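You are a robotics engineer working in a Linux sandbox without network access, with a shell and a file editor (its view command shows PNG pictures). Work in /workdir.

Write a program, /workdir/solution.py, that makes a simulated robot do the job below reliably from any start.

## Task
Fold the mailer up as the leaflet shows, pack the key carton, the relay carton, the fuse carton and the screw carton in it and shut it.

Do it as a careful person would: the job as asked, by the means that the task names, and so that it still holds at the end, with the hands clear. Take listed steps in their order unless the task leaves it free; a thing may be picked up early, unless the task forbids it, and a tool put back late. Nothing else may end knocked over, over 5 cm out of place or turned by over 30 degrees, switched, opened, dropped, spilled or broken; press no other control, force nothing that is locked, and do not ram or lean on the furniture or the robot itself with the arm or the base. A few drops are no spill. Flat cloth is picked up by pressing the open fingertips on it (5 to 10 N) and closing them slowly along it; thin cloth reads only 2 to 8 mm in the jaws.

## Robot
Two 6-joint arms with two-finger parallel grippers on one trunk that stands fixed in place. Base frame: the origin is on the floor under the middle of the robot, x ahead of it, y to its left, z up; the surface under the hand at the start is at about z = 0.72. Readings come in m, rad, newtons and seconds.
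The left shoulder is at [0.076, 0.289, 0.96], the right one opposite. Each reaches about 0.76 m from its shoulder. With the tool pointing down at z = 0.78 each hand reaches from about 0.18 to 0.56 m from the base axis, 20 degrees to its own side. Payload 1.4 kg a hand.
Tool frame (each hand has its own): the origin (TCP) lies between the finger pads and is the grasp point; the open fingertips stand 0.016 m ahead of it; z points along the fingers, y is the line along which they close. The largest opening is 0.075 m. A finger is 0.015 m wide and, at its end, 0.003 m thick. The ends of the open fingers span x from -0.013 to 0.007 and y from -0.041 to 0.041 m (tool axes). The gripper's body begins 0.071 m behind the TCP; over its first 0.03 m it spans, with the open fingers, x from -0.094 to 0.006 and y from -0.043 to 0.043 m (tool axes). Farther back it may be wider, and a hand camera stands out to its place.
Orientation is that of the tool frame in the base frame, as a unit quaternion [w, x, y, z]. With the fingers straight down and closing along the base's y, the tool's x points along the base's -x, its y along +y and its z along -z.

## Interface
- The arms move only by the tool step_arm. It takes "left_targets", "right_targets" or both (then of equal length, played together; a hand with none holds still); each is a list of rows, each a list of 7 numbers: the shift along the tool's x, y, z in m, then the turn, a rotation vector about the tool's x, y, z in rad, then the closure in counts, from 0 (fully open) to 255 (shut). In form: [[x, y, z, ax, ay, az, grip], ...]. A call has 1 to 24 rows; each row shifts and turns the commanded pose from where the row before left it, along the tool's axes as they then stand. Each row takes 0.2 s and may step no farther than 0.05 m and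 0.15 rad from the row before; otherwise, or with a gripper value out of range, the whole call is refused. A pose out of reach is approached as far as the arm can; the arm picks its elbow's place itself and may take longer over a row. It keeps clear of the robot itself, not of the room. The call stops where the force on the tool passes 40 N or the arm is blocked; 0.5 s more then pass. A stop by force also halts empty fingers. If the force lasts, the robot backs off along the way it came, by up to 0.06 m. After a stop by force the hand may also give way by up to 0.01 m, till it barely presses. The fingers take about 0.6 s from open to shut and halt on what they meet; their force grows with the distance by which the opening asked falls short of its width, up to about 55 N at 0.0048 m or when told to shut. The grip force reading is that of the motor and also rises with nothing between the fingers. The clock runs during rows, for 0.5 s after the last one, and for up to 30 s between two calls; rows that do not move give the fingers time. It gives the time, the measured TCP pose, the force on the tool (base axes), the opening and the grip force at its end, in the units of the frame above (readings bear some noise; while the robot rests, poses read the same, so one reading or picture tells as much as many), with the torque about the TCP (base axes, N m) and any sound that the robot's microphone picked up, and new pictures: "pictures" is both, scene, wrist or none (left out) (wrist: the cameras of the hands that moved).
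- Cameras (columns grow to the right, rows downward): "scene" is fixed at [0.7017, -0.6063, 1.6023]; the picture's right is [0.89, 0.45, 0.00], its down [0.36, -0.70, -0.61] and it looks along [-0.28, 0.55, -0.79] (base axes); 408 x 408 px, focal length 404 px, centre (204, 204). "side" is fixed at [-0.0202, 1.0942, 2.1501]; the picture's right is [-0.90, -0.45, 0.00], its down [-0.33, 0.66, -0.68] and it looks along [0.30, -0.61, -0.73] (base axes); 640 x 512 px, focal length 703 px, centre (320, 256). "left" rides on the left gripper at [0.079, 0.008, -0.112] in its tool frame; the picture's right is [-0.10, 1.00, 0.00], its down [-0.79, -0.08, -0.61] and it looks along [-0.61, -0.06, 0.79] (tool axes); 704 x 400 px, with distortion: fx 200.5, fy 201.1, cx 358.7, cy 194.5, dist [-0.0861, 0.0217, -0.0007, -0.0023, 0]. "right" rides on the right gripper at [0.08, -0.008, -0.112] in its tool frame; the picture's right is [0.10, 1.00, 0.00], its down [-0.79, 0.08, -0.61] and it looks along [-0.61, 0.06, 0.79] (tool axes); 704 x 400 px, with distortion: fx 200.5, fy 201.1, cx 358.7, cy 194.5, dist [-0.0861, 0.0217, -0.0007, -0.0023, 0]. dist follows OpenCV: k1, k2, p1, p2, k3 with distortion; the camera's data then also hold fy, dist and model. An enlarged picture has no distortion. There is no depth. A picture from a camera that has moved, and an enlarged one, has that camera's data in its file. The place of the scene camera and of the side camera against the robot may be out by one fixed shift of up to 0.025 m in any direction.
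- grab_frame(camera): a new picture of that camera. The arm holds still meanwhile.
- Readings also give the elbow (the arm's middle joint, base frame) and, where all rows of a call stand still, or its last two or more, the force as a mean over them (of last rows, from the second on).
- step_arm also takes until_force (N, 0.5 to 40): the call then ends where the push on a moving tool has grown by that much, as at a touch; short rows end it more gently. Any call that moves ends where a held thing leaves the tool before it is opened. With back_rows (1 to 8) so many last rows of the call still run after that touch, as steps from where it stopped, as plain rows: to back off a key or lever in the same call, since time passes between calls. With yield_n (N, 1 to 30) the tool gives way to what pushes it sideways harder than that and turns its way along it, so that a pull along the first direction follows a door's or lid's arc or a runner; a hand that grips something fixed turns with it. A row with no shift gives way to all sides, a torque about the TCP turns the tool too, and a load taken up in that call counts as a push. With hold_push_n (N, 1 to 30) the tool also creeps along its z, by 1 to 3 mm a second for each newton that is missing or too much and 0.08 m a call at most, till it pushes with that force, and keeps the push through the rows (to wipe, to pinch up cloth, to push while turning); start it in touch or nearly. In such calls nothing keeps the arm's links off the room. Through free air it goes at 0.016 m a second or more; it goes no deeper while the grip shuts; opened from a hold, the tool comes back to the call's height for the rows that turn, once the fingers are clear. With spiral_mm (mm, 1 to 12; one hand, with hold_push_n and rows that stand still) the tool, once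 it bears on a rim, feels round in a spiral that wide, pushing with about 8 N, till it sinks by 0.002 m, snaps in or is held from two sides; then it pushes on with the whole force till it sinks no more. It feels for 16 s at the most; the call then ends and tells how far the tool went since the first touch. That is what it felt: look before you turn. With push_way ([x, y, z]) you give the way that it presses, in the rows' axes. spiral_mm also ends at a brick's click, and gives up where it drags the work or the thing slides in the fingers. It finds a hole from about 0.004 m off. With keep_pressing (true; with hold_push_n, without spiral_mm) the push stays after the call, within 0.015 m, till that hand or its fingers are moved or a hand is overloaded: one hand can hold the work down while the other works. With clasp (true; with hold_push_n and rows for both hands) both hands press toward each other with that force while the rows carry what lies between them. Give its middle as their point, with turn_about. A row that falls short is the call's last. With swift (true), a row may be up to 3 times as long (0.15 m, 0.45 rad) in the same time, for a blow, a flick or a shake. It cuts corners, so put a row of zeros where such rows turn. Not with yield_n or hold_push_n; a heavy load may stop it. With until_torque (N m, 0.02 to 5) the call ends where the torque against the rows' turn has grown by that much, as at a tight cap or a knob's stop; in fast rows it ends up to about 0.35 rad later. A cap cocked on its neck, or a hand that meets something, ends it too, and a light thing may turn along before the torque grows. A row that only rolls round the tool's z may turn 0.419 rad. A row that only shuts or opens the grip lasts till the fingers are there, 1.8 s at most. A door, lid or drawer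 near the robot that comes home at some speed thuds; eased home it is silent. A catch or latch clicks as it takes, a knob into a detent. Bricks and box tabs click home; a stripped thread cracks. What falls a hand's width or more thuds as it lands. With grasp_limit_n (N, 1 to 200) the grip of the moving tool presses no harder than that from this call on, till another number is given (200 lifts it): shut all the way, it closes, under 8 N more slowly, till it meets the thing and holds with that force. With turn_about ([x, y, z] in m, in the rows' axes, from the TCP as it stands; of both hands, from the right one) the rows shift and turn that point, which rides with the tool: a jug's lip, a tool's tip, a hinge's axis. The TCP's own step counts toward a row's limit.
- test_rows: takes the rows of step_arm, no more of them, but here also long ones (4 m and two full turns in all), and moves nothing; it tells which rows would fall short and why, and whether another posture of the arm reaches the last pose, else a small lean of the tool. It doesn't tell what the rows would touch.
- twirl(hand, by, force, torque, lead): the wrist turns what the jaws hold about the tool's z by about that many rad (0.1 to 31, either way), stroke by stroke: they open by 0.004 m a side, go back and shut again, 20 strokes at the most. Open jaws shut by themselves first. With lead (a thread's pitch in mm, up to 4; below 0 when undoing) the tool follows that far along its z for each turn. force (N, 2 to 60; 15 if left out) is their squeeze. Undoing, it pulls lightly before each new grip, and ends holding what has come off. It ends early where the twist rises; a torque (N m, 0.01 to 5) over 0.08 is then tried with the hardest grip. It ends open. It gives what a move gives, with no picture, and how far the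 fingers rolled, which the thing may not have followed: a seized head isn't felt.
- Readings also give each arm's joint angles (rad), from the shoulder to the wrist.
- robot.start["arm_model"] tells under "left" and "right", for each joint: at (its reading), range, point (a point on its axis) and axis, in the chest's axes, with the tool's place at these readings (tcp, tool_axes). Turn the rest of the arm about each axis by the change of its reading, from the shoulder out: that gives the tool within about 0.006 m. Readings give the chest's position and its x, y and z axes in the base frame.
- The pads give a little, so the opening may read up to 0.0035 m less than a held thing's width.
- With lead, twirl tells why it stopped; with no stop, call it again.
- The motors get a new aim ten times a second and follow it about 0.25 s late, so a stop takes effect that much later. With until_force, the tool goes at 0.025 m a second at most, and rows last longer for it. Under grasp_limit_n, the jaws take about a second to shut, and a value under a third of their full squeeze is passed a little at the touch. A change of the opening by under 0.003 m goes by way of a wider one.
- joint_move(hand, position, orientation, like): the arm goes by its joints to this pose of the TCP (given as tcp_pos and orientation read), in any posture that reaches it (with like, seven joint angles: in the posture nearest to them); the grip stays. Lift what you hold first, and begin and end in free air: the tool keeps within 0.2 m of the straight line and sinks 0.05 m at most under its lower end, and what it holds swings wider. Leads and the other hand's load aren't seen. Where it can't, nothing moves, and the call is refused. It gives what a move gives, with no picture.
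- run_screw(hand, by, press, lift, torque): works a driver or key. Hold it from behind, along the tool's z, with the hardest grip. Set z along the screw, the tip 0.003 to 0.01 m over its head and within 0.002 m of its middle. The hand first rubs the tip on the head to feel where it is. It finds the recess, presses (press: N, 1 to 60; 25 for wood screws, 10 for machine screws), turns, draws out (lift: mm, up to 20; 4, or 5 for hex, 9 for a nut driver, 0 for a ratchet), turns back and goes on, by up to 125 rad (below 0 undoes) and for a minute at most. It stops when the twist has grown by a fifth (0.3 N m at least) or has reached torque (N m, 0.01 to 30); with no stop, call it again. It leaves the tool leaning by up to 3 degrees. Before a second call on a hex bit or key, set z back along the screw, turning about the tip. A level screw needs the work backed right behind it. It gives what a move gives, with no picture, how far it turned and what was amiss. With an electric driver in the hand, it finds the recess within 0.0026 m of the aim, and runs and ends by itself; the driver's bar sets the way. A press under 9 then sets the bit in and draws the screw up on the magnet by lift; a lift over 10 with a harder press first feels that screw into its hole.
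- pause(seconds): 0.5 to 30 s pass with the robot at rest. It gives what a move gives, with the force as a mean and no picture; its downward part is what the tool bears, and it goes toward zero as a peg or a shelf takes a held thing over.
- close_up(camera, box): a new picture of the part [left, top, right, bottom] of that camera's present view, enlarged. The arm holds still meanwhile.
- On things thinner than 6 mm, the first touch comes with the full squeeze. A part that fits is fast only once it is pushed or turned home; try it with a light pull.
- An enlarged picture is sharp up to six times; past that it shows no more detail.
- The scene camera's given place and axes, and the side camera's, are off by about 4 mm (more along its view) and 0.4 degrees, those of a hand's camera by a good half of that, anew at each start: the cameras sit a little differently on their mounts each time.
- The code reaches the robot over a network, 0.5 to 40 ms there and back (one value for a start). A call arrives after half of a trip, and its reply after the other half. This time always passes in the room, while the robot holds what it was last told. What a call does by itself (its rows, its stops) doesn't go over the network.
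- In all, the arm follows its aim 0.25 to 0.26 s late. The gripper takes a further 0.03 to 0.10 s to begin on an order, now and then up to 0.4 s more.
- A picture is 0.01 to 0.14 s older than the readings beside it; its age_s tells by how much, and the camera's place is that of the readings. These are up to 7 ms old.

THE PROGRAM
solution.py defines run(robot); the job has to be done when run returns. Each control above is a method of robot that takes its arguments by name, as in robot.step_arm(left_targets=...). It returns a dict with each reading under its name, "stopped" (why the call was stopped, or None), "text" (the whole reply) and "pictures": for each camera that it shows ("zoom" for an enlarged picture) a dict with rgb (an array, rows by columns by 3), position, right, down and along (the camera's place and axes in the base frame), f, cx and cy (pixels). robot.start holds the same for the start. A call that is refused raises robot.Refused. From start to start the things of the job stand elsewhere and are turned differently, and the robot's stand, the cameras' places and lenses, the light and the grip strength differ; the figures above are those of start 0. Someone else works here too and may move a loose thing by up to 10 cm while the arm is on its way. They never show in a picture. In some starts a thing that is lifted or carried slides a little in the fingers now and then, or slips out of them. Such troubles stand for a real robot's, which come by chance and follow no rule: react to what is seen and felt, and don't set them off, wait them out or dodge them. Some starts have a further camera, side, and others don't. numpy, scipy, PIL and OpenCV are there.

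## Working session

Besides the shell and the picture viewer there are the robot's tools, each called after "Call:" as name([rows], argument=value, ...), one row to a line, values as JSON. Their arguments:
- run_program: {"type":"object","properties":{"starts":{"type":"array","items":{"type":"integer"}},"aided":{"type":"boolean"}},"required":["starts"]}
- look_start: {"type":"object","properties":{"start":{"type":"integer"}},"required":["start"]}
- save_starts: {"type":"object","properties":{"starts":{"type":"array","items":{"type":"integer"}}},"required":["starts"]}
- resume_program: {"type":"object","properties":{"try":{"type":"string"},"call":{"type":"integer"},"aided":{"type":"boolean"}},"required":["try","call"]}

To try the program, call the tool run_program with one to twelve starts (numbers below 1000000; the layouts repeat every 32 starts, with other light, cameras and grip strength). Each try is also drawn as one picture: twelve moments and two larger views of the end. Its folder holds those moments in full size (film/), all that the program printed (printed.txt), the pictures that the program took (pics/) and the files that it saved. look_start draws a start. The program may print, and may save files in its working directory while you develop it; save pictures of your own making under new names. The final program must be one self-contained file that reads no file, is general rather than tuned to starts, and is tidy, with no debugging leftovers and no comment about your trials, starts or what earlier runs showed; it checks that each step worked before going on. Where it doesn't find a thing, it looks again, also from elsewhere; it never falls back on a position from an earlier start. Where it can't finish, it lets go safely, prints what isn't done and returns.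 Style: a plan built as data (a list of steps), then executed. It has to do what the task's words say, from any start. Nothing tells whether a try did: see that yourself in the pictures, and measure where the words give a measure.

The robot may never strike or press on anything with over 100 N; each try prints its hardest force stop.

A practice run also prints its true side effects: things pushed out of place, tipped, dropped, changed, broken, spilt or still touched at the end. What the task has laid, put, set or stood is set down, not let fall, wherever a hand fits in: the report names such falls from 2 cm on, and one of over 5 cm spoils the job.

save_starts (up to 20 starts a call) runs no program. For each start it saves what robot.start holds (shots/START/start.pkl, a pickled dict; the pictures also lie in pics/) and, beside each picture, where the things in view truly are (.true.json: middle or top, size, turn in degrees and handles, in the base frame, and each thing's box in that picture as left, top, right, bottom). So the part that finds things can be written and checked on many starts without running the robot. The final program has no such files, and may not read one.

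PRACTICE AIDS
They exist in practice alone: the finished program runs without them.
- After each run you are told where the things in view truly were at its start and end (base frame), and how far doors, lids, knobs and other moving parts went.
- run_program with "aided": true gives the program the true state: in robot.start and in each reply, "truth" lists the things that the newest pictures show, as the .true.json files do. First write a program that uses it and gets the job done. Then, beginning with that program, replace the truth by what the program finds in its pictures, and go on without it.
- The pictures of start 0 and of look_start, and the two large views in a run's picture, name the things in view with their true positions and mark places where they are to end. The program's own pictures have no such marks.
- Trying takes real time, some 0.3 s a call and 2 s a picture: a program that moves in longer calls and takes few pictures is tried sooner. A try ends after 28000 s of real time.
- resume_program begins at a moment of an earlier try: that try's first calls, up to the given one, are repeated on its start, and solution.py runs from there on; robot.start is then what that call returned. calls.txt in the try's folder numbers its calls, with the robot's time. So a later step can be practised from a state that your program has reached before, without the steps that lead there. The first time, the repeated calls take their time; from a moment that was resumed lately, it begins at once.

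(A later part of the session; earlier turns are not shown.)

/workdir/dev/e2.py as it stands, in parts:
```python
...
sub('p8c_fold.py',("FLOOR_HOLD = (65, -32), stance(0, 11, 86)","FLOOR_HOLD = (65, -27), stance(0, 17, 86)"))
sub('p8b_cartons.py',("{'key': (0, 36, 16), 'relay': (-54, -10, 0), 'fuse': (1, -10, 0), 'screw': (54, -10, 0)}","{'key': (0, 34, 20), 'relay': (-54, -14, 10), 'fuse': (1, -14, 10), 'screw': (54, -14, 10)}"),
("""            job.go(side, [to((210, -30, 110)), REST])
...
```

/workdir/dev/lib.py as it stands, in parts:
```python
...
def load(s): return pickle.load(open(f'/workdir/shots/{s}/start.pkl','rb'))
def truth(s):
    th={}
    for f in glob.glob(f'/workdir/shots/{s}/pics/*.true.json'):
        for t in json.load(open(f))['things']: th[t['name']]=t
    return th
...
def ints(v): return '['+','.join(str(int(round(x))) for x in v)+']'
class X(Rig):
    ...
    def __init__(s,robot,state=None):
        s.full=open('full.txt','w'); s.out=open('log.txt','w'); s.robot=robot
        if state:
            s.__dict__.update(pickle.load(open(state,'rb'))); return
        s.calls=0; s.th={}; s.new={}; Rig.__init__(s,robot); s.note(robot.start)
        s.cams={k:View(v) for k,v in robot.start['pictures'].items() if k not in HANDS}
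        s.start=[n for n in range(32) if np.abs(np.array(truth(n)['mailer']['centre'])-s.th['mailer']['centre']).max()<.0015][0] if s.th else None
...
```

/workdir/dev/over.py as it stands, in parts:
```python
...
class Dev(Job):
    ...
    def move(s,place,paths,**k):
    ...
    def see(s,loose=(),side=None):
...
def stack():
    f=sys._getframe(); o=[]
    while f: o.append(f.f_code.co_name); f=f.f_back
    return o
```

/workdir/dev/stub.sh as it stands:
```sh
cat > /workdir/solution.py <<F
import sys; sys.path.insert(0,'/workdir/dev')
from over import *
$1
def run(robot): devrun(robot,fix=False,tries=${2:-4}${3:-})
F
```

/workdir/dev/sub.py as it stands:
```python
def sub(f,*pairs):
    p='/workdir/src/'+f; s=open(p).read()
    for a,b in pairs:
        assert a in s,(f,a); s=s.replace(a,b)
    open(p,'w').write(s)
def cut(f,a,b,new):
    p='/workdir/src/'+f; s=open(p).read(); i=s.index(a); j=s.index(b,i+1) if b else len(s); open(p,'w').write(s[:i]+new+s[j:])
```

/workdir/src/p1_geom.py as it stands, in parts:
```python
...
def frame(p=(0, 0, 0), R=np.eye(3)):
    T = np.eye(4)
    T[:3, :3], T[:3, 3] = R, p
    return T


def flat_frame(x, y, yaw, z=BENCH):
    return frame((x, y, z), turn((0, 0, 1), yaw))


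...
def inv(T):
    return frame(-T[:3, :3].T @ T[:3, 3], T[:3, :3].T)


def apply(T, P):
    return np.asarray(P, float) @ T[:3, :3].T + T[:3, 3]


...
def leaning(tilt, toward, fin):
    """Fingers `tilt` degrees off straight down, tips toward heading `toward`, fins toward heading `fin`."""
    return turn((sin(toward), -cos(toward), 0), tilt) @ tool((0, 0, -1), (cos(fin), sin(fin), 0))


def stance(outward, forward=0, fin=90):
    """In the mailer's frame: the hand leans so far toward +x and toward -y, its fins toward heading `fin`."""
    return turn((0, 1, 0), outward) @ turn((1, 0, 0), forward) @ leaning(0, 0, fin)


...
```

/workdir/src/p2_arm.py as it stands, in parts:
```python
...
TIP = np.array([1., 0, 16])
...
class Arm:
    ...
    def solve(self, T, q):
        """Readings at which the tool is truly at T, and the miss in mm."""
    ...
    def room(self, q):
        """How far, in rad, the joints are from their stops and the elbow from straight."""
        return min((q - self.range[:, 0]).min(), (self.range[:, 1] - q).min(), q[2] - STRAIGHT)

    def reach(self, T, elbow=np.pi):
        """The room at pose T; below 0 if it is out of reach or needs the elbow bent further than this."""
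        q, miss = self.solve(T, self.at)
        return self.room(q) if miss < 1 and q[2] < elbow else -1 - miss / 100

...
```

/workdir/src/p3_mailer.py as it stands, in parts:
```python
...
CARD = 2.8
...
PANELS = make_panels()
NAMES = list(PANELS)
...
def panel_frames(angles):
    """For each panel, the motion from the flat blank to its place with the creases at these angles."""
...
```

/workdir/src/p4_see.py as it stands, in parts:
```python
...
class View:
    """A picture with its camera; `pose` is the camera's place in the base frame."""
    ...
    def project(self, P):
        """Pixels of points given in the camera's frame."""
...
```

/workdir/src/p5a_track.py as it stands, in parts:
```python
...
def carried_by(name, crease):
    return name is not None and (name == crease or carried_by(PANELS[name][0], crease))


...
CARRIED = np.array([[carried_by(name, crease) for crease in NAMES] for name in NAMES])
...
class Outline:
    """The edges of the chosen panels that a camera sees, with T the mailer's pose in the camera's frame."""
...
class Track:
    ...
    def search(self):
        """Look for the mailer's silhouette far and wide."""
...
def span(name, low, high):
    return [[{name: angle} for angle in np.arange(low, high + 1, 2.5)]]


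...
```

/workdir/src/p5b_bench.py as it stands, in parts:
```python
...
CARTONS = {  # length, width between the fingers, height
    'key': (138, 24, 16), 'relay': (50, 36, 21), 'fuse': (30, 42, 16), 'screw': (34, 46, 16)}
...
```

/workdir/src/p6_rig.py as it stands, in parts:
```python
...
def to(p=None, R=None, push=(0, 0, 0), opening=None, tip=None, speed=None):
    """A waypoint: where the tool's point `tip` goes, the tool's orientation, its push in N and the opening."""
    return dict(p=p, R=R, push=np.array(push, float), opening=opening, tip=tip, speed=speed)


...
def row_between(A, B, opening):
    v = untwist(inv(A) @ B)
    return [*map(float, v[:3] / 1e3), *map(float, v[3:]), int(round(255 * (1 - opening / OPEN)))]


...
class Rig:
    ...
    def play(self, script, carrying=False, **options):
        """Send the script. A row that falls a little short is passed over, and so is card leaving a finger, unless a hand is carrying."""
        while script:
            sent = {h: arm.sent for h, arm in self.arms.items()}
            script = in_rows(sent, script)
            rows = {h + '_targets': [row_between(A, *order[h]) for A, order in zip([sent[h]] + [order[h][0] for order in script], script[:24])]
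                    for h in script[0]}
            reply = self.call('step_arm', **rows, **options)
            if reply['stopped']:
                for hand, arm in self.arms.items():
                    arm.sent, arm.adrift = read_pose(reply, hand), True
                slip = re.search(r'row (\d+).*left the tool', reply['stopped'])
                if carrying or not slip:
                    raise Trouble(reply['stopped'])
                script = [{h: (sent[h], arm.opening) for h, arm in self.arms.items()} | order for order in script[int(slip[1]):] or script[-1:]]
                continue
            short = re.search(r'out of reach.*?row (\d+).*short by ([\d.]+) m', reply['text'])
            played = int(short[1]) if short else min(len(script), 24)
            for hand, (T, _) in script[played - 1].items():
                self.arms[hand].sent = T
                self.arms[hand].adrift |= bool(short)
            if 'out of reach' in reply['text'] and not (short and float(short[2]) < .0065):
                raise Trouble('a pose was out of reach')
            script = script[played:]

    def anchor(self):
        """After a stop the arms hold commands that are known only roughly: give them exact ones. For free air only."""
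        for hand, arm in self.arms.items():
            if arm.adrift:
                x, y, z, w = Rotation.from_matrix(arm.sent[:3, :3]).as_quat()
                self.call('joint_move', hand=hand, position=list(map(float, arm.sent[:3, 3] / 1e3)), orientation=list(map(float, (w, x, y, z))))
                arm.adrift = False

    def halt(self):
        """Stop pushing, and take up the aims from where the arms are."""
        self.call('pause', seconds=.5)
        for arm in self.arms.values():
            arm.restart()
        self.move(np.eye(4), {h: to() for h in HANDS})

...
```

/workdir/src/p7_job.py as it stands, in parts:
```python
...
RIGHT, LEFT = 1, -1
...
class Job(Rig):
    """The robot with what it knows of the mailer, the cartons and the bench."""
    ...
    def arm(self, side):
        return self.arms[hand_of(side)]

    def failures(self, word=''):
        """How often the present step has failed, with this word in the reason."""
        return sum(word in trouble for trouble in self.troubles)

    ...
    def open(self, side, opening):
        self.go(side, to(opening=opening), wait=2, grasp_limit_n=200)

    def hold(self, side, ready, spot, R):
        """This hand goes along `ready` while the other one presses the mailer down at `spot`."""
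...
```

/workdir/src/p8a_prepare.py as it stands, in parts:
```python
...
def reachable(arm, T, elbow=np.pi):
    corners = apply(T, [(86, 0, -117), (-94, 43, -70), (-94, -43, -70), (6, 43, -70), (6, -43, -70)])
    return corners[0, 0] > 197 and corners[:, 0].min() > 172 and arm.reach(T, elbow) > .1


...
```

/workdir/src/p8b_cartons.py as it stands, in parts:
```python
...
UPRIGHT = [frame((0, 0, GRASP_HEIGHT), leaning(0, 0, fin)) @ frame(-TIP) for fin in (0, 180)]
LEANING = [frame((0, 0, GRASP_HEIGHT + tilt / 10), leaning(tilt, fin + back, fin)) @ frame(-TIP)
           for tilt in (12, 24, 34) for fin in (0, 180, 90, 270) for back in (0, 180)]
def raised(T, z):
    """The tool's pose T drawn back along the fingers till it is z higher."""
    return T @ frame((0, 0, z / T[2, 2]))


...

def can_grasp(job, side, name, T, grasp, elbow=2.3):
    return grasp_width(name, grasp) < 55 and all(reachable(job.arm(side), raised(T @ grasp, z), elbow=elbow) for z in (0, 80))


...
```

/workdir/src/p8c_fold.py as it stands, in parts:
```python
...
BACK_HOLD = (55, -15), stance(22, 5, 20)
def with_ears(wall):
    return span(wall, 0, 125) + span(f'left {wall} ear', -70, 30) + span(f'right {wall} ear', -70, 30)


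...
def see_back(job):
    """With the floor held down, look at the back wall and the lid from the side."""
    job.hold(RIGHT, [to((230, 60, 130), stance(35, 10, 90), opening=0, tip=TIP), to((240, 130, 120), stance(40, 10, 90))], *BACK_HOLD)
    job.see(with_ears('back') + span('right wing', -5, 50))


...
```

View /workdir/runs/097_start203/film.png

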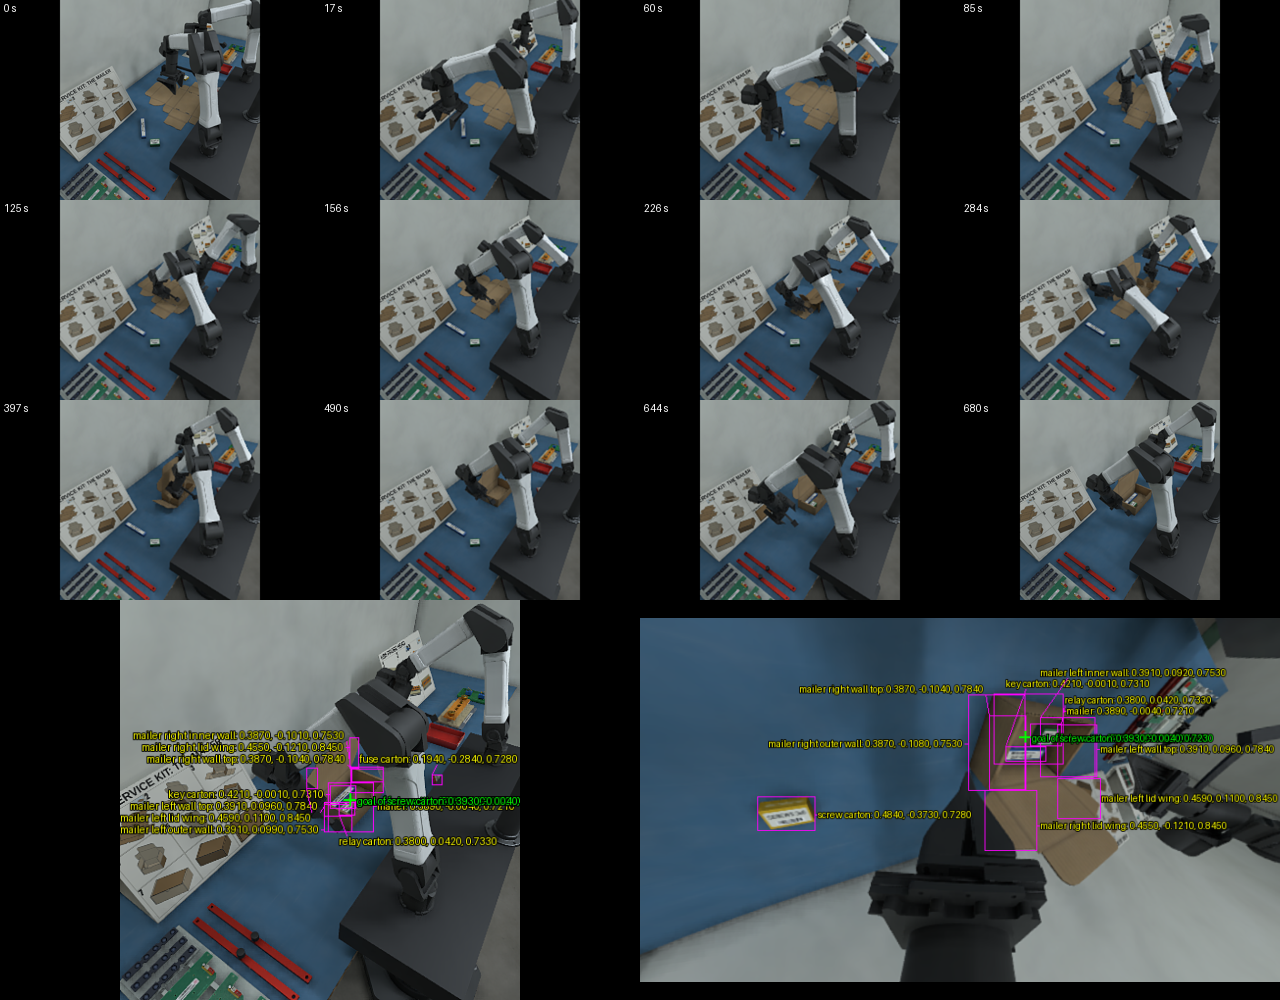

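```bash
cd /workdir/dev; cat > t40.py <<'E'
from lib import *
class R_:
    class Refused(Exception): pass
r=R_(); r.start=load(11); job=Job(r); arm=job.arms['right']
print(arm.range)
th=truth(11); t=th['fuse carton']; print(t['centre'],t['yaw'],CARTONS['fuse'])
G=UPRIGHT+LEANING
lab=[('U',0,f,0) for f in (0,180)]+[('L',tilt,fin,back) for tilt in (12,24,34) for fin in (0,180,90,270) for back in (0,180)]
for dx in (0,-15):
  T=flat_frame(194+dx,-284,t['yaw']+90)
  for l,g in zip(lab,G):
    o=[]
    for z in (0,80):
        P=raised(T@g,z); c=apply(P,[(86,0,-117),(-94,43,-70),(-94,-43,-70),(6,43,-70),(6,-43,-70)]); q,miss=arm.solve(P,arm.at)
        o.append(f'cam{c[0,0]:.0f},z{c[0,2]:.0f} plate{c[1:,0].min():.0f},z{c[1+c[1:,0].argmin(),2]:.0f} miss{miss:.1f} room{arm.room(q):.2f} elb{q[2]:.2f}')
    if dx==0 or l[1]<13: print(dx,l,can_grasp(job,RIGHT,'fuse',T,g),*o,sep=' | ')
E
python3 t40.py; grep -n "platform\|def \|edge" ../src/p5b_bench.py
```

```text
[[-2.58  3.02]
 [-1.54  2.06]
 [ 0.03  3.05]
 [-1.54  1.54]
 [ 0.03  3.11]
 [-2.06  2.06]]
[0.194, -0.284, 0.728] -58.0 (30, 42, 16)
0 | ('U', 0, 0, 0) | False | cam122,z857 plate167,z810 miss0.0 room0.30 elb2.75 | cam122,z937 plate167,z890 miss0.0 room0.42 elb2.63
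0 | ('U', 0, 180, 0) | False | cam266,z857 plate91,z810 miss0.0 room-0.44 elb3.07 | cam266,z937 plate91,z890 miss0.0 room-0.44 elb2.87
0 | ('L', 12, 0, 0) | False | cam100,z838 plate152,z808 miss0.0 room0.11 elb2.95 | cam86,z918 plate137,z888 miss0.0 room0.24 elb2.82
0 | ('L', 12, 0, 180) | False | cam147,z873 plate182,z810 miss0.0 room0.50 elb2.55 | cam161,z953 plate197,z890 miss0.0 room0.65 elb2.40
0 | ('L', 12, 180, 0) | False | cam288,z838 plate108,z829 miss0.0 room-0.63 elb2.88 | cam302,z918 plate122,z909 miss0.0 room-0.68 elb2.68
0 | ('L', 12, 180, 180) | False | cam241,z873 plate77,z790 miss0.0 room-0.17 elb3.22 | cam227,z953 plate63,z870 miss0.0 room0.06 elb2.99
0 | ('L', 12, 90, 0) | False | cam253,z838 plate118,z829 miss0.0 room0.08 elb2.90 | cam262,z918 plate127,z909 miss0.0 room-0.03 elb2.71
0 | ('L', 12, 90, 180) | False | cam223,z873 plate99,z790 miss0.0 room0.10 elb2.96 | cam214,z953 plate90,z870 miss0.0 room0.25 elb2.80
0 | ('L', 12, 270, 0) | False | cam135,z838 plate145,z808 miss0.0 room0.12 elb2.93 | cam126,z918 plate136,z888 miss0.0 room0.28 elb2.78
0 | ('L', 12, 270, 180) | False | cam165,z873 plate164,z810 miss0.0 room0.38 elb2.68 | cam174,z953 plate173,z890 miss0.0 room0.52 elb2.53
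0 | ('L', 24, 0, 0) | False | cam82,z813 plate138,z803 miss0.0 room-0.08 elb3.13 | cam52,z893 plate107,z883 miss0.0 room0.12 elb2.94
0 | ('L', 24, 0, 180) | False | cam174,z882 plate197,z807 miss0.0 room0.71 elb2.35 | cam204,z962 plate227,z887 miss0.0 room0.57 elb2.15
0 | ('L', 24, 180, 0) | False | cam306,z813 plate127,z844 miss0.0 room-0.76 elb2.69 | cam336,z893 plate157,z924 miss0.0 room-0.81 elb2.44
0 | ('L', 24, 180, 180) | False | cam214,z882 plate68,z766 miss0.0 room-0.21 elb3.26 | cam184,z962 plate38,z846 miss0.0 room0.03 elb3.02
0 | ('L', 24, 90, 0) | False | cam264,z813 plate130,z844 miss0.0 room-0.19 elb2.78 | cam283,z893 plate149,z924 miss0.0 room-0.36 elb2.55
0 | ('L', 24, 90, 180) | False | cam206,z882 plate93,z766 miss0.0 room0.18 elb2.88 | cam188,z962 plate74,z846 miss0.0 room0.34 elb2.71
0 | ('L', 24, 270, 0) | False | cam124,z813 plate137,z803 miss0.0 room0.07 elb2.98 | cam105,z893 plate118,z883 miss0.0 room0.27 elb2.78
0 | ('L', 24, 270, 180) | False | cam182,z882 plate174,z807 miss0.0 room0.55 elb2.51 | cam200,z962 plate193,z887 miss0.0 room0.68 elb2.33
0 | ('L', 34, 0, 0) | False | cam71,z790 plate127,z796 miss0.0 room-0.21 elb3.27 | cam25,z870 plate81,z876 miss0.0 room0.09 elb2.96
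0 | ('L', 34, 0, 180) | True | cam197,z885 plate208,z801 miss0.0 room0.78 elb2.18 | cam243,z965 plate254,z881 miss0.0 room0.38 elb1.92
0 | ('L', 34, 180, 0) | False | cam317,z790 plate145,z852 miss0.0 room-0.83 elb2.52 | cam363,z870 plate191,z932 miss0.0 room-0.89 elb2.22
0 | ('L', 34, 180, 180) | False | cam191,z885 plate64,z746 miss0.0 room-0.10 elb3.15 | cam145,z965 plate18,z826 miss0.0 room0.12 elb2.94
0 | ('L', 34, 90, 0) | False | cam271,z790 plate141,z852 miss0.0 room-0.39 elb2.65 | cam299,z870 plate170,z932 miss0.0 room-0.56 elb2.38
0 | ('L', 34, 90, 180) | False | cam192,z885 plate90,z746 miss0.0 room0.29 elb2.76 | cam163,z965 plate62,z826 miss0.0 room0.47 elb2.58
0 | ('L', 34, 270, 0) | False | cam117,z790 plate130,z796 miss0.0 room0.09 elb2.96 | cam89,z870 plate101,z876 miss0.0 room-0.06 elb2.71
0 | ('L', 34, 270, 180) | False | cam196,z885 plate181,z801 miss0.0 room0.69 elb2.36 | cam225,z965 plate209,z881 miss0.0 room0.52 elb2.14
-15 | ('U', 0, 0, 0) | False | cam107,z857 plate152,z810 miss0.0 room0.24 elb2.81 | cam107,z937 plate152,z890 miss0.0 room0.37 elb2.68
-15 | ('U', 0, 180, 0) | False | cam251,z857 plate76,z810 miss0.0 room-0.43 elb3.13 | cam251,z937 plate76,z890 miss0.0 room-0.43 elb2.91
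-15 | ('L', 12, 0, 0) | False | cam85,z838 plate137,z808 miss0.0 room0.05 elb3.01 | cam71,z918 plate122,z888 miss0.0 room0.20 elb2.85
-15 | ('L', 12, 0, 180) | False | cam132,z873 plate167,z810 miss0.0 room0.44 elb2.61 | cam146,z953 plate182,z890 miss0.0 room0.59 elb2.46
-15 | ('L', 12, 180, 0) | False | cam273,z838 plate93,z829 miss0.0 room-0.64 elb2.94 | cam287,z918 plate107,z909 miss0.0 room-0.70 elb2.72
-15 | ('L', 12, 180, 180) | False | cam226,z873 plate62,z790 miss0.0 room-0.22 elb3.27 | cam212,z953 plate48,z870 miss0.0 room0.05 elb3.01
-15 | ('L', 12, 90, 0) | False | cam238,z838 plate103,z829 miss0.0 room0.09 elb2.96 | cam247,z918 plate112,z909 miss0.0 room-0.02 elb2.76
-15 | ('L', 12, 90, 180) | False | cam208,z873 plate84,z790 miss0.0 room0.06 elb3.00 | cam199,z953 plate75,z870 miss0.0 room0.23 elb2.83
-15 | ('L', 12, 270, 0) | False | cam120,z838 plate130,z808 miss0.0 room0.07 elb2.99 | cam111,z918 plate121,z888 miss0.0 room0.24 elb2.82
-15 | ('L', 12, 270, 180) | False | cam150,z873 plate149,z810 miss0.0 room0.32 elb2.73 | cam159,z953 plate158,z890 miss0.0 room0.47 elb2.59
12:def rectangle(T, length, width):
16:def balanced(view, points):
21:def likeness(rgb, name):
31:def correlate(image, weights):
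35:def match_carton(view, name, centre, span, cell, yaws, base=BENCH):
54:def sight_carton(view, name, centre, span, base=BENCH):
60:    """A map of the bench top: where it is bare, and its near edge."""
63:    def __init__(self, views, loose):
69:        self.edge = self.ORIGIN[0] + self.CELL * (np.percentile(rows, 35) - .5)
70:        taken = ~bare & ~self.stamp(loose, 20) & (self.points[..., 0] > self.edge + 25)
74:    def clearance(self, place):
79:    def stamp(self, outlines, margin=0):
86:def footprint(place):
```

```bash
cd /workdir; cp solution.py dev/keep_solution.py; cat > solution.py <<'E'
import sys; sys.path.insert(0,'/workdir/dev')
from lib import *
def run(robot):
    job=Job(robot); arm=job.arms['right']; out=open('log.txt','w')
    for y in (-284,-150,-420):
      for tilt,fin in ((0,0),(12,0),(24,0),(29,0),(34,0),(39,0),(24,30),(34,30),(24,-55),(34,-55),(34,55),(0,90),(24,90)):
        R=leaning(tilt,fin+180,fin)
        try: job.move(np.eye(4),{'right':to((330,y,860),R,tip=TIP)},wait=0)
        except Trouble as e: print(y,tilt,fin,'hover',e,file=out); job.halt(); job.anchor(); continue
        last=None
        T0=frame((260,y,727),R)@frame(-TIP)
        rows=[row_between(arm.sent,T0,75)]+[row_between(T0,frame((-5,0,0))@T0,75)]*23
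        r=robot.test_rows(right_targets=rows)
        m=re.search(r'row (\d+)',r['text']); k=int(m[1]) if m else 25
        x=260-5*(k-2); P=frame((x,y,727),R)@frame(-TIP); c=apply(P,[(86,0,-117),(-94,43,-70),(-94,-43,-70),(6,43,-70),(6,-43,-70)]); q,miss=arm.solve(P,arm.at)
        print(y,tilt,fin,'last ok x',x,f'cam{c[0,0]:.0f},z{c[0,2]:.0f} plate{c[1:,0].min():.0f},z{c[1+c[1:,0].argmin(),2]:.0f} room{arm.room(q):.2f} elb{q[2]:.2f}',r['text'][:150].replace('\n',' '),file=out,flush=True)
E
```

```text
(no output)
```

Call:
run_program(starts=[11], aided=true)

```text
start 11: the program ran to its end; ended at 62 s after 78 calls; force stops 0; side effects: none; picture: runs/098_start11/film.png
truly, at the start (base frame, m): mailer middle [0.312, -0.054, 0.721], turned -87.0 degrees; key carton middle [0.425, 0.284, 0.728], turned -48.0 degrees; mailer inside top [0.316, -0.054, 0.723], turned -87.0 degrees; relay carton middle [0.312, 0.328, 0.73], turned -141.0 degrees; fuse carton middle [0.194, -0.284, 0.728], turned -58.0 degrees; screw carton middle [0.458, -0.278, 0.728], turned -100.0 degrees; mailer right back ear middle [0.41, -0.176, 0.721], turned to 0.0 degrees (shut 90.0, open 0.0); mailer right outer wall middle [0.319, -0.189, 0.721], turned to 0.0 degrees (shut 90.0, open 0.0); mailer right wall top middle [0.321, -0.224, 0.721], turned to 0.0 degrees (shut 90.0, open 0.0); mailer right inner wall middle [0.323, -0.258, 0.721], turned to 0.0 degrees (shut 90.0, open 0.0); mailer right lid wing middle [0.503, -0.159, 0.721], turned to 0.0 degrees (shut 90.0, open 0.0); mailer right front ear middle [0.227, -0.186, 0.721], turned to -0.0 degrees (shut 90.0, open 0.0); mailer back wall middle [0.405, -0.049, 0.721], turned to -0.0 degrees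 (shut 90.0, open 0.0); mailer left wall top middle [0.303, 0.116, 0.721], turned to 0.0 degrees (shut 90.0, open 0.0); mailer left inner wall middle [0.301, 0.15, 0.721], turned to 0.0 degrees (shut 90.0, open 0.0); mailer left outer wall middle [0.305, 0.081, 0.721], turned to 0.0 degrees (shut 90.0, open 0.0)
truly, at the end (base frame, m): mailer middle [0.312, -0.054, 0.721], turned -87.0 degrees; key carton middle [0.425, 0.284, 0.728], turned -48.0 degrees; mailer inside top [0.316, -0.054, 0.723], turned -87.0 degrees; relay carton middle [0.312, 0.328, 0.73], turned -141.0 degrees; fuse carton middle [0.194, -0.284, 0.728], turned -58.0 degrees; screw carton middle [0.458, -0.278, 0.728], turned -100.0 degrees; mailer right inner wall middle [0.323, -0.258, 0.721], turned to 0.0 degrees (shut 90.0, open 0.0); scrap tray middle [0.28, -0.565, 0.735], turned -90.0 degrees; mailer right wall top middle [0.321, -0.224, 0.721], turned to 0.0 degrees (shut 90.0, open 0.0); mailer left wall top middle [0.303, 0.116, 0.721], turned to 0.0 degrees (shut 90.0, open 0.0); mailer left inner wall middle [0.301, 0.15, 0.721], turned to 0.0 degrees (shut 90.0, open 0.0); mailer left outer wall middle [0.305, 0.081, 0.721], turned to 0.0 degrees (shut 90.0, open 0.0); mailer right outer wall middle [0.319, -0.189, 0.721], turned to 0.0 degrees (shut 90.0, open 0.0); mailer left back ear middle [0.397, 0.078, 0.721], turned to 0.0 degrees (shut 90.0, open 0.0); mailer left front ear middle [0.214, 0.068, 0.721], turned to -0.0 degrees (shut 90.0, open 0.0); mailer right back ear middle [0.41, -0.176, 0.721], turned to 0.0 degrees (shut 90.0, open 0.0)
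truly, parts that move: mailer right back ear turns from 90 (shut) to 0 (open) degrees: 0 at the start, 0 to 0 on the way, 0 at the end; mailer right outer wall turns from 90 (shut) to 0 (open) degrees: 0 at the start, 0 to 0 on the way, 0 at the end; mailer right wall top turns from 90 (shut) to 0 (open) degrees: 0 at the start, 0 to 0 on the way, 0 at the end; mailer right inner wall turns from 90 (shut) to 0 (open) degrees: 0 at the start, 0 to 0 on the way, 0 at the end; mailer right lid wing turns from 90 (shut) to 0 (open) degrees: 0 at the start, 0 to 0 on the way, 0 at the end; mailer right front ear turns from 90 (shut) to 0 (open) degrees: -0 at the start, -0 to -0 on the way, -0 at the end; mailer back wall turns from 90 (shut) to 0 (open) degrees: -0 at the start, -0 to -0 on the way, -0 at the end; mailer left wall top turns from 90 (shut) to 0 (open) degrees: 0 at the start, 0 to 0 on the way, 0 at the end
```

```bash
cd /workdir; cp dev/keep_solution.py solution.py; cut -c1-230 runs/098_start11/log.txt
```

```text
-284 0 0 last ok x 260 cam175,z860 plate255,z813 room0.59 elb2.46 right hand would fall short: row 2, 3, 4, 5, 6, 7, 8, 9, 10, 11, 12, 13, 14, 15, 16, 17, 18, 19, 20, 21, 22, 23, 24 (row 2: the arm would meet the rob
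-284 12 0 last ok x 170 cam115,z875 plate183,z812 room0.42 elb2.63 right hand would fall short: row 20, 21, 22, 23, 24 (row 20: the arm would meet the robot's body; short by 0.007 m and 0.0 rad; no clear posture reach
-284 24 0 last ok x 145 cam121,z883 plate175,z808 room0.52 elb2.53 every row is in reach
-284 29 0 last ok x 145 cam135,z885 plate182,z805 room0.60 elb2.45 every row is in reach
-284 34 0 last ok x 145 cam149,z885 plate189,z801 room0.69 elb2.37 every row is in reach
-284 39 0 last ok x 145 cam163,z884 plate195,z797 room0.77 elb2.28 every row is in reach
-284 24 30 last ok x 175 cam155,z883 plate180,z808 room0.63 elb2.42 right hand would fall short: row 19, 20, 21, 22, 23, 24 (row 19: the arm would meet the robot's body; short by 0.006 m and 0.0 rad; no clear posture r
-284 34 30 last ok x 160 cam163,z885 plate177,z801 room0.74 elb2.32 right hand would fall short: row 22, 23, 24 (row 22: the arm would meet the robot's body; short by 0.007 m and 0.0 rad; no clear posture reaches the l
-284 24 -55 last ok x 200 cam186,z883 plate182,z808 room0.59 elb2.47 right hand would fall short: row 14, 15, 16, 17, 18, 19, 20, 21, 22, 23, 24 (row 14: the arm would meet the robot's body; short by 0.005 m and 0.0 rad
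-284 34 -55 last ok x 190 cam192,z885 plate180,z801 room0.70 elb2.36 right hand would fall short: row 16, 17, 18, 19, 20, 21, 22, 23, 24 (row 16: the arm would meet the robot's body; short by 0.007 m and 0.0 rad; no cle
-284 34 55 last ok x 195 cam197,z885 plate185,z801 room0.79 elb2.26 right hand would fall short: row 15, 16, 17, 18, 19, 20, 21, 22, 23, 24 (row 15: the arm would meet the robot's body; short by 0.003 m and 0.0 rad; no
-284 0 90 last ok x 225 cam225,z860 plate182,z813 room0.30 elb2.75 right hand would fall short: row 9, 10, 11, 12, 13, 14, 15, 16, 17, 18, 19, 20, 21, 22, 23, 24 (row 9: the arm would meet the robot's body; short by 0
-284 24 90 last ok x 225 cam225,z883 plate182,z767 room0.52 elb2.54 right hand would fall short: row 9, 10, 11, 12, 13, 14, 15, 16, 17, 18, 19, 20, 21, 22, 23, 24 (row 9: the arm would meet the robot's body; short by 0
-150 0 0 last ok x 260 cam175,z860 plate255,z813 room0.78 elb2.28 right hand would fall short: row 2, 3, 4, 5, 6, 7, 8, 9, 10, 11, 12, 13, 14, 15, 16, 17, 18, 19, 20, 21, 22, 23, 24 (row 2: the arm would meet the rob
-150 12 0 last ok x 155 cam100,z875 plate168,z812 room0.58 elb2.48 right hand would fall short: row 23, 24 (row 23: the arm would meet the robot's body; short by 0.006 m and 0.0 rad; no clear posture reaches the last 
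-150 24 0 last ok x 145 cam121,z883 plate175,z808 room0.71 elb2.34 every row is in reach
-150 29 0 last ok x 145 cam135,z885 plate182,z805 room0.79 elb2.27 every row is in reach
-150 34 0 last ok x 145 cam149,z885 plate189,z801 room0.85 elb2.19 every row is in reach
-150 39 0 last ok x 145 cam163,z884 plate195,z797 room0.76 elb2.11 every row is in reach
-150 24 30 last ok x 175 cam155,z883 plate180,z808 room0.81 elb2.09 right hand would fall short: row 19, 20, 21, 22, 23, 24 (row 19: the arm would meet the robot's body; short by 0.005 m and 0.0 rad; no clear posture r
-150 34 30 last ok x 160 cam163,z885 plate177,z801 room0.65 elb1.96 right hand would fall short: row 22, 23, 24 (row 22: the arm would meet the robot's body; short by 0.007 m and 0.0 rad; no clear posture reaches the l
-150 24 -55 last ok x 200 cam186,z883 plate182,z808 room0.49 elb2.56 right hand would fall short: row 14, 15, 16, 17, 18, 19, 20, 21, 22, 23, 24 (row 14: the arm would meet the robot's body; short by 0.005 m and 0.0 rad
-150 34 -55 last ok x 190 cam192,z885 plate180,z801 room0.54 elb2.51 right hand would fall short: row 16, 17, 18, 19, 20, 21, 22, 23, 24 (row 16: the arm would meet the robot's body; short by 0.007 m and 0.0 rad; no cle
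-150 34 55 last ok x 195 cam197,z885 plate185,z801 room0.54 elb1.81 right hand would fall short: row 15, 16, 17, 18, 19, 20, 21, 22, 23, 24 (row 15: the arm would meet the robot's body; short by 0.003 m and 0.0 rad; no
-150 0 90 last ok x 225 cam225,z860 plate182,z813 room0.63 elb2.42 right hand would fall short: row 9, 10, 11, 12, 13, 14, 15, 16, 17, 18, 19, 20, 21, 22, 23, 24 (row 9: the arm would meet the robot's body; short by 0
-150 24 90 last ok x 225 cam225,z883 plate182,z767 room0.83 elb2.04 right hand would fall short: row 9, 10, 11, 12, 13, 14, 15, 16, 17, 18, 19, 20, 21, 22, 23, 24 (row 9: the arm would meet the robot's body; short by 0
-420 0 0 last ok x 260 cam175,z860 plate255,z813 room0.71 elb2.34 right hand would fall short: row 2, 3, 4, 5, 6, 7, 8, 9, 10, 11, 12, 13, 14, 15, 16, 17, 18, 19, 20, 21, 22, 23, 24 (row 2: the arm would meet the rob
-420 12 0 last ok x 155 cam100,z875 plate168,z812 room0.50 elb2.55 right hand would fall short: row 23, 24 (row 23: the arm would meet the robot's body; short by 0.006 m and 0.0 rad; no clear posture reaches the last 
-420 24 0 last ok x 145 cam121,z883 plate175,z808 room0.65 elb2.41 every row is in reach
-420 29 0 last ok x 145 cam135,z885 plate182,z805 room0.72 elb2.33 every row is in reach
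-420 34 0 last ok x 145 cam149,z885 plate189,z801 room0.80 elb2.25 every row is in reach
-420 39 0 last ok x 145 cam163,z884 plate195,z797 room0.78 elb2.17 every row is in reach
-420 24 30 last ok x 175 cam155,z883 plate180,z808 room0.58 elb2.47 right hand would fall short: row 19, 20, 21, 22, 23, 24 (row 19: the arm would meet the robot's body; short by 0.005 m and 0.0 rad; no clear posture r
-420 34 30 last ok x 160 cam163,z885 plate177,z801 room0.65 elb2.40 right hand would fall short: row 22, 23, 24 (row 22: the arm would meet the robot's body; short by 0.007 m and 0.0 rad; no clear posture reaches the l
-420 24 -55 last ok x 145 cam131,z883 plate127,z808 room0.79 elb2.26 every row is in reach
-420 34 -55 last ok x 145 cam147,z885 plate135,z801 room0.71 elb2.08 every row is in reach
-420 34 55 last ok x 195 cam197,z885 plate185,z801 room0.57 elb2.48 right hand would fall short: row 15, 16, 17, 18, 19, 20, 21, 22, 23, 24 (row 15: the arm would meet the robot's body; short by 0.003 m and 0.0 rad; no
-420 0 90 last ok x 225 cam225,z860 plate182,z813 room0.06 elb2.73 right hand would fall short: row 9, 10, 11, 12, 13, 14, 15, 16, 17, 18, 19, 20, 21, 22, 23, 24 (row 9: the arm would meet the robot's body; short by 0
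-420 24 90 last ok x 225 cam225,z883 plate182,z767 room0.24 elb2.81 right hand would fall short: row 9, 10, 11, 12, 13, 14, 15, 16, 17, 18, 19, 20, 21, 22, 23, 24 (row 9: the arm would meet the robot's body; short by 0
```

```bash
cd /workdir/dev; cat > t41.py <<'E'
from lib import *
class R_:
    class Refused(Exception): pass
r=R_(); r.start=load(18); job=Job(r); arm=job.arms['right']
v=View(r.start['pictures']['right'],arm)
def test(p,st,angles):
    o=''
    for y in (-70,-160):
        place=flat_frame(403,y,-90); T=place@frame(p,stance(*st))@frame(-TIP); q,miss=arm.solve(T,arm.at); o+=f' room{arm.room(q):.2f},{miss:.0f},e{q[2]:.2f},r{q[5]:.1f}'
    cam=T@arm.mount; C=inv(cam)@place
    ol=Outline(v,C,angles,np.ones(len(NAMES),bool)); frames=panel_frames(angles); Q=apply(C,ol.P)
    keep=~ol.on_card&~((np.abs(ol.u[:,0]-355)<(ol.u[:,1]-150)*.6))
    slope=np.stack([((v.project(Q+e*.1)-ol.u)*ol.n).sum(1)*10 for e in np.eye(3)],1); local=slope@C[:3,:3]; n=len(NAMES)+2
    J=np.zeros((len(Q),n+6)); J[:,:3]=np.c_[local[:,:2],np.radians(np.cross(ol.P,local)[:,2])]
    for j,name in enumerate(NAMES[1:],1):
        F,(_,point,way,_)=frames[name],PANELS[name]
        J[:,j+2]=np.radians(np.cross(ol.P-apply(F,(*point,CARD/2)),local)@F[:3,:2]@way)*CARRIED[ol.panel,j]
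    J[:,n:]=np.c_[slope,np.cross(Q,slope)]; J=J[keep]
    loose=['back','left back ear','right back ear','right wing']
    H=np.diag(np.r_[[30,30,10],[8 if nm in loose else 1.5 for nm in NAMES[1:]],[1.5]*3+[.007]*3]**-2.)+J.T@J/16
    S=np.sqrt(np.diag(np.linalg.inv(H)))
    flat=np.array([not carried_by(NAMES[k],'back') for k in ol.panel])
    print(p,st,'cam',ints(apply(inv(place),cam[:3,3])),'n',keep.sum(),'flat',(keep&flat).sum(),'sd',S[:3].round(1),'back',S[NAMES.index('back')+2].round(1),o)
A=dict(job.angles); A.update({'back':33,'front':90,'right wing':14})
for p,st in (((240,130,120),(40,10,90)),((230,60,130),(35,10,90)),((230,40,130),(25,10,80)),((200,-30,120),(30,5,100)),((230,60,130),(20,10,60)),((220,80,130),(15,5,45)),((220,90,130),(10,0,20)),((220,100,130),(10,0,0)),((210,70,140),(25,0,60)),((220,60,130),(25,0,70)),((220,60,130),(30,-5,70))):
    test(p,st,A)
E
python3 t41.py
```

```text
(240, 130, 120) (40, 10, 90) cam [318,31,201] n 252 flat 50 sd [2.4 3.1 0.5] back 1.2  room0.31,0,e0.83,r-0.2 room-6.49,14,e0.28,r-0.4
(230, 60, 130) (35, 10, 90) cam [300,-39,217] n 284 flat 86 sd [2.2 3.3 0.5] back 1.3  room0.58,0,e1.44,r-0.2 room0.31,0,e1.14,r-0.4
(230, 40, 130) (25, 10, 80) cam [272,-60,234] n 285 flat 85 sd [2.1 3.3 0.5] back 1.3  room0.67,0,e1.59,r0.0 room0.48,0,e1.37,r-0.2
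(200, -30, 120) (30, 5, 100) cam [279,-117,213] n 412 flat 317 sd [2.2 2.8 0.4] back 1.3  room0.72,0,e1.89,r-0.3 room0.52,0,e1.71,r-0.6
(230, 60, 130) (20, 10, 60) cam [238,-33,247] n 240 flat 50 sd [2.  3.  0.5] back 1.4  room0.66,0,e1.52,r0.4 room0.49,0,e1.30,r0.2
(220, 80, 130) (15, 5, 45) cam [203,8,260] n 196 flat 57 sd [2.2 3.  0.5] back 1.4  room0.51,0,e1.31,r0.6 room0.36,0,e1.10,r0.4
(220, 90, 130) (10, 0, 20) cam [172,56,268] n 157 flat 75 sd [2.3 2.9 0.5] back 1.3  room0.38,0,e1.20,r1.1 room0.26,0,e1.00,r0.9
(220, 100, 130) (10, 0, 0) cam [165,92,269] n 146 flat 85 sd [2.4 3.1 0.6] back 2.9  room0.40,0,e1.24,r1.4 room0.27,0,e1.04,r1.2
(210, 70, 140) (25, 0, 60) cam [234,-2,269] n 274 flat 72 sd [2.1 3.  0.5] back 1.3  room0.31,0,e1.14,r0.3 room0.10,0,e0.85,r0.1
(220, 60, 130) (25, 0, 70) cam [256,-16,254] n 297 flat 93 sd [2.  3.  0.4] back 1.3  room0.35,0,e1.20,r0.2 room0.15,0,e0.92,r-0.1
(220, 60, 130) (30, -5, 70) cam [270,-5,255] n 319 flat 116 sd [2.  3.1 0.5] back 1.3  room0.16,0,e1.00,r0.1 room-0.13,0,e0.56,r-0.1
```

```bash
cd /workdir; python3 - <<'E'
import sys; sys.path.insert(0,'dev')
from sub import *
sub('p8a_prepare.py',("""    corners = apply(T, [(86, 0, -117), (-94, 43, -70), (-94, -43, -70), (6, 43, -70), (6, -43, -70)])
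    return corners[0, 0] > 197 and corners[:, 0].min() > 172 and arm.reach(T, elbow) > .1""",
"""    \"\"\"The arm gets there, and the gripper's body keeps off the robot's platform; the camera may stand over it.\"\"\"
    camera, *corners = apply(T, [(86, 0, -117), (-94, 43, -70), (-94, -43, -70), (6, 43, -70), (6, -43, -70)])
    return camera[0] > (197 if camera[2] < 880 else 150) and np.min(corners, 0)[0] > 172 and arm.reach(T, elbow) > .1"""))
sub('p8b_cartons.py',("""def can_grasp(job, side, name, T, grasp, elbow=2.3):
    return""","""def can_grasp(job, side, name, T, grasp, elbow=2.3):
    elbow += .1 * job.failures('aside')
    return"""))
E
cat > dev/x1.py <<'E'
import lib
from lib import *
def see_back(job):
    P,A=job.place,dict(job.angles)
    for p,st in (((230,60,130),(35,10,90)),((225,20,130),(32,5,85)),((220,40,130),(30,0,70)),((200,-30,120),(30,5,100))):
        job.place,job.angles=P,dict(A)
        job.hold(RIGHT, to(p, stance(*st), opening=0, tip=TIP), *BACK_HOLD)
        job.p('view',p,st)
        try: job.see(with_ears('back') + span('right wing', -5, 50))
        except Trouble: job.p('NOT SEEN')
lib.see_back=see_back
E
bash dev/stub.sh "import x1" 5 ",last=9"; cat solution.py
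```

```text
import sys; sys.path.insert(0,'/workdir/dev')
from over import *
import x1
def run(robot): devrun(robot,fix=False,tries=5,last=9)
```

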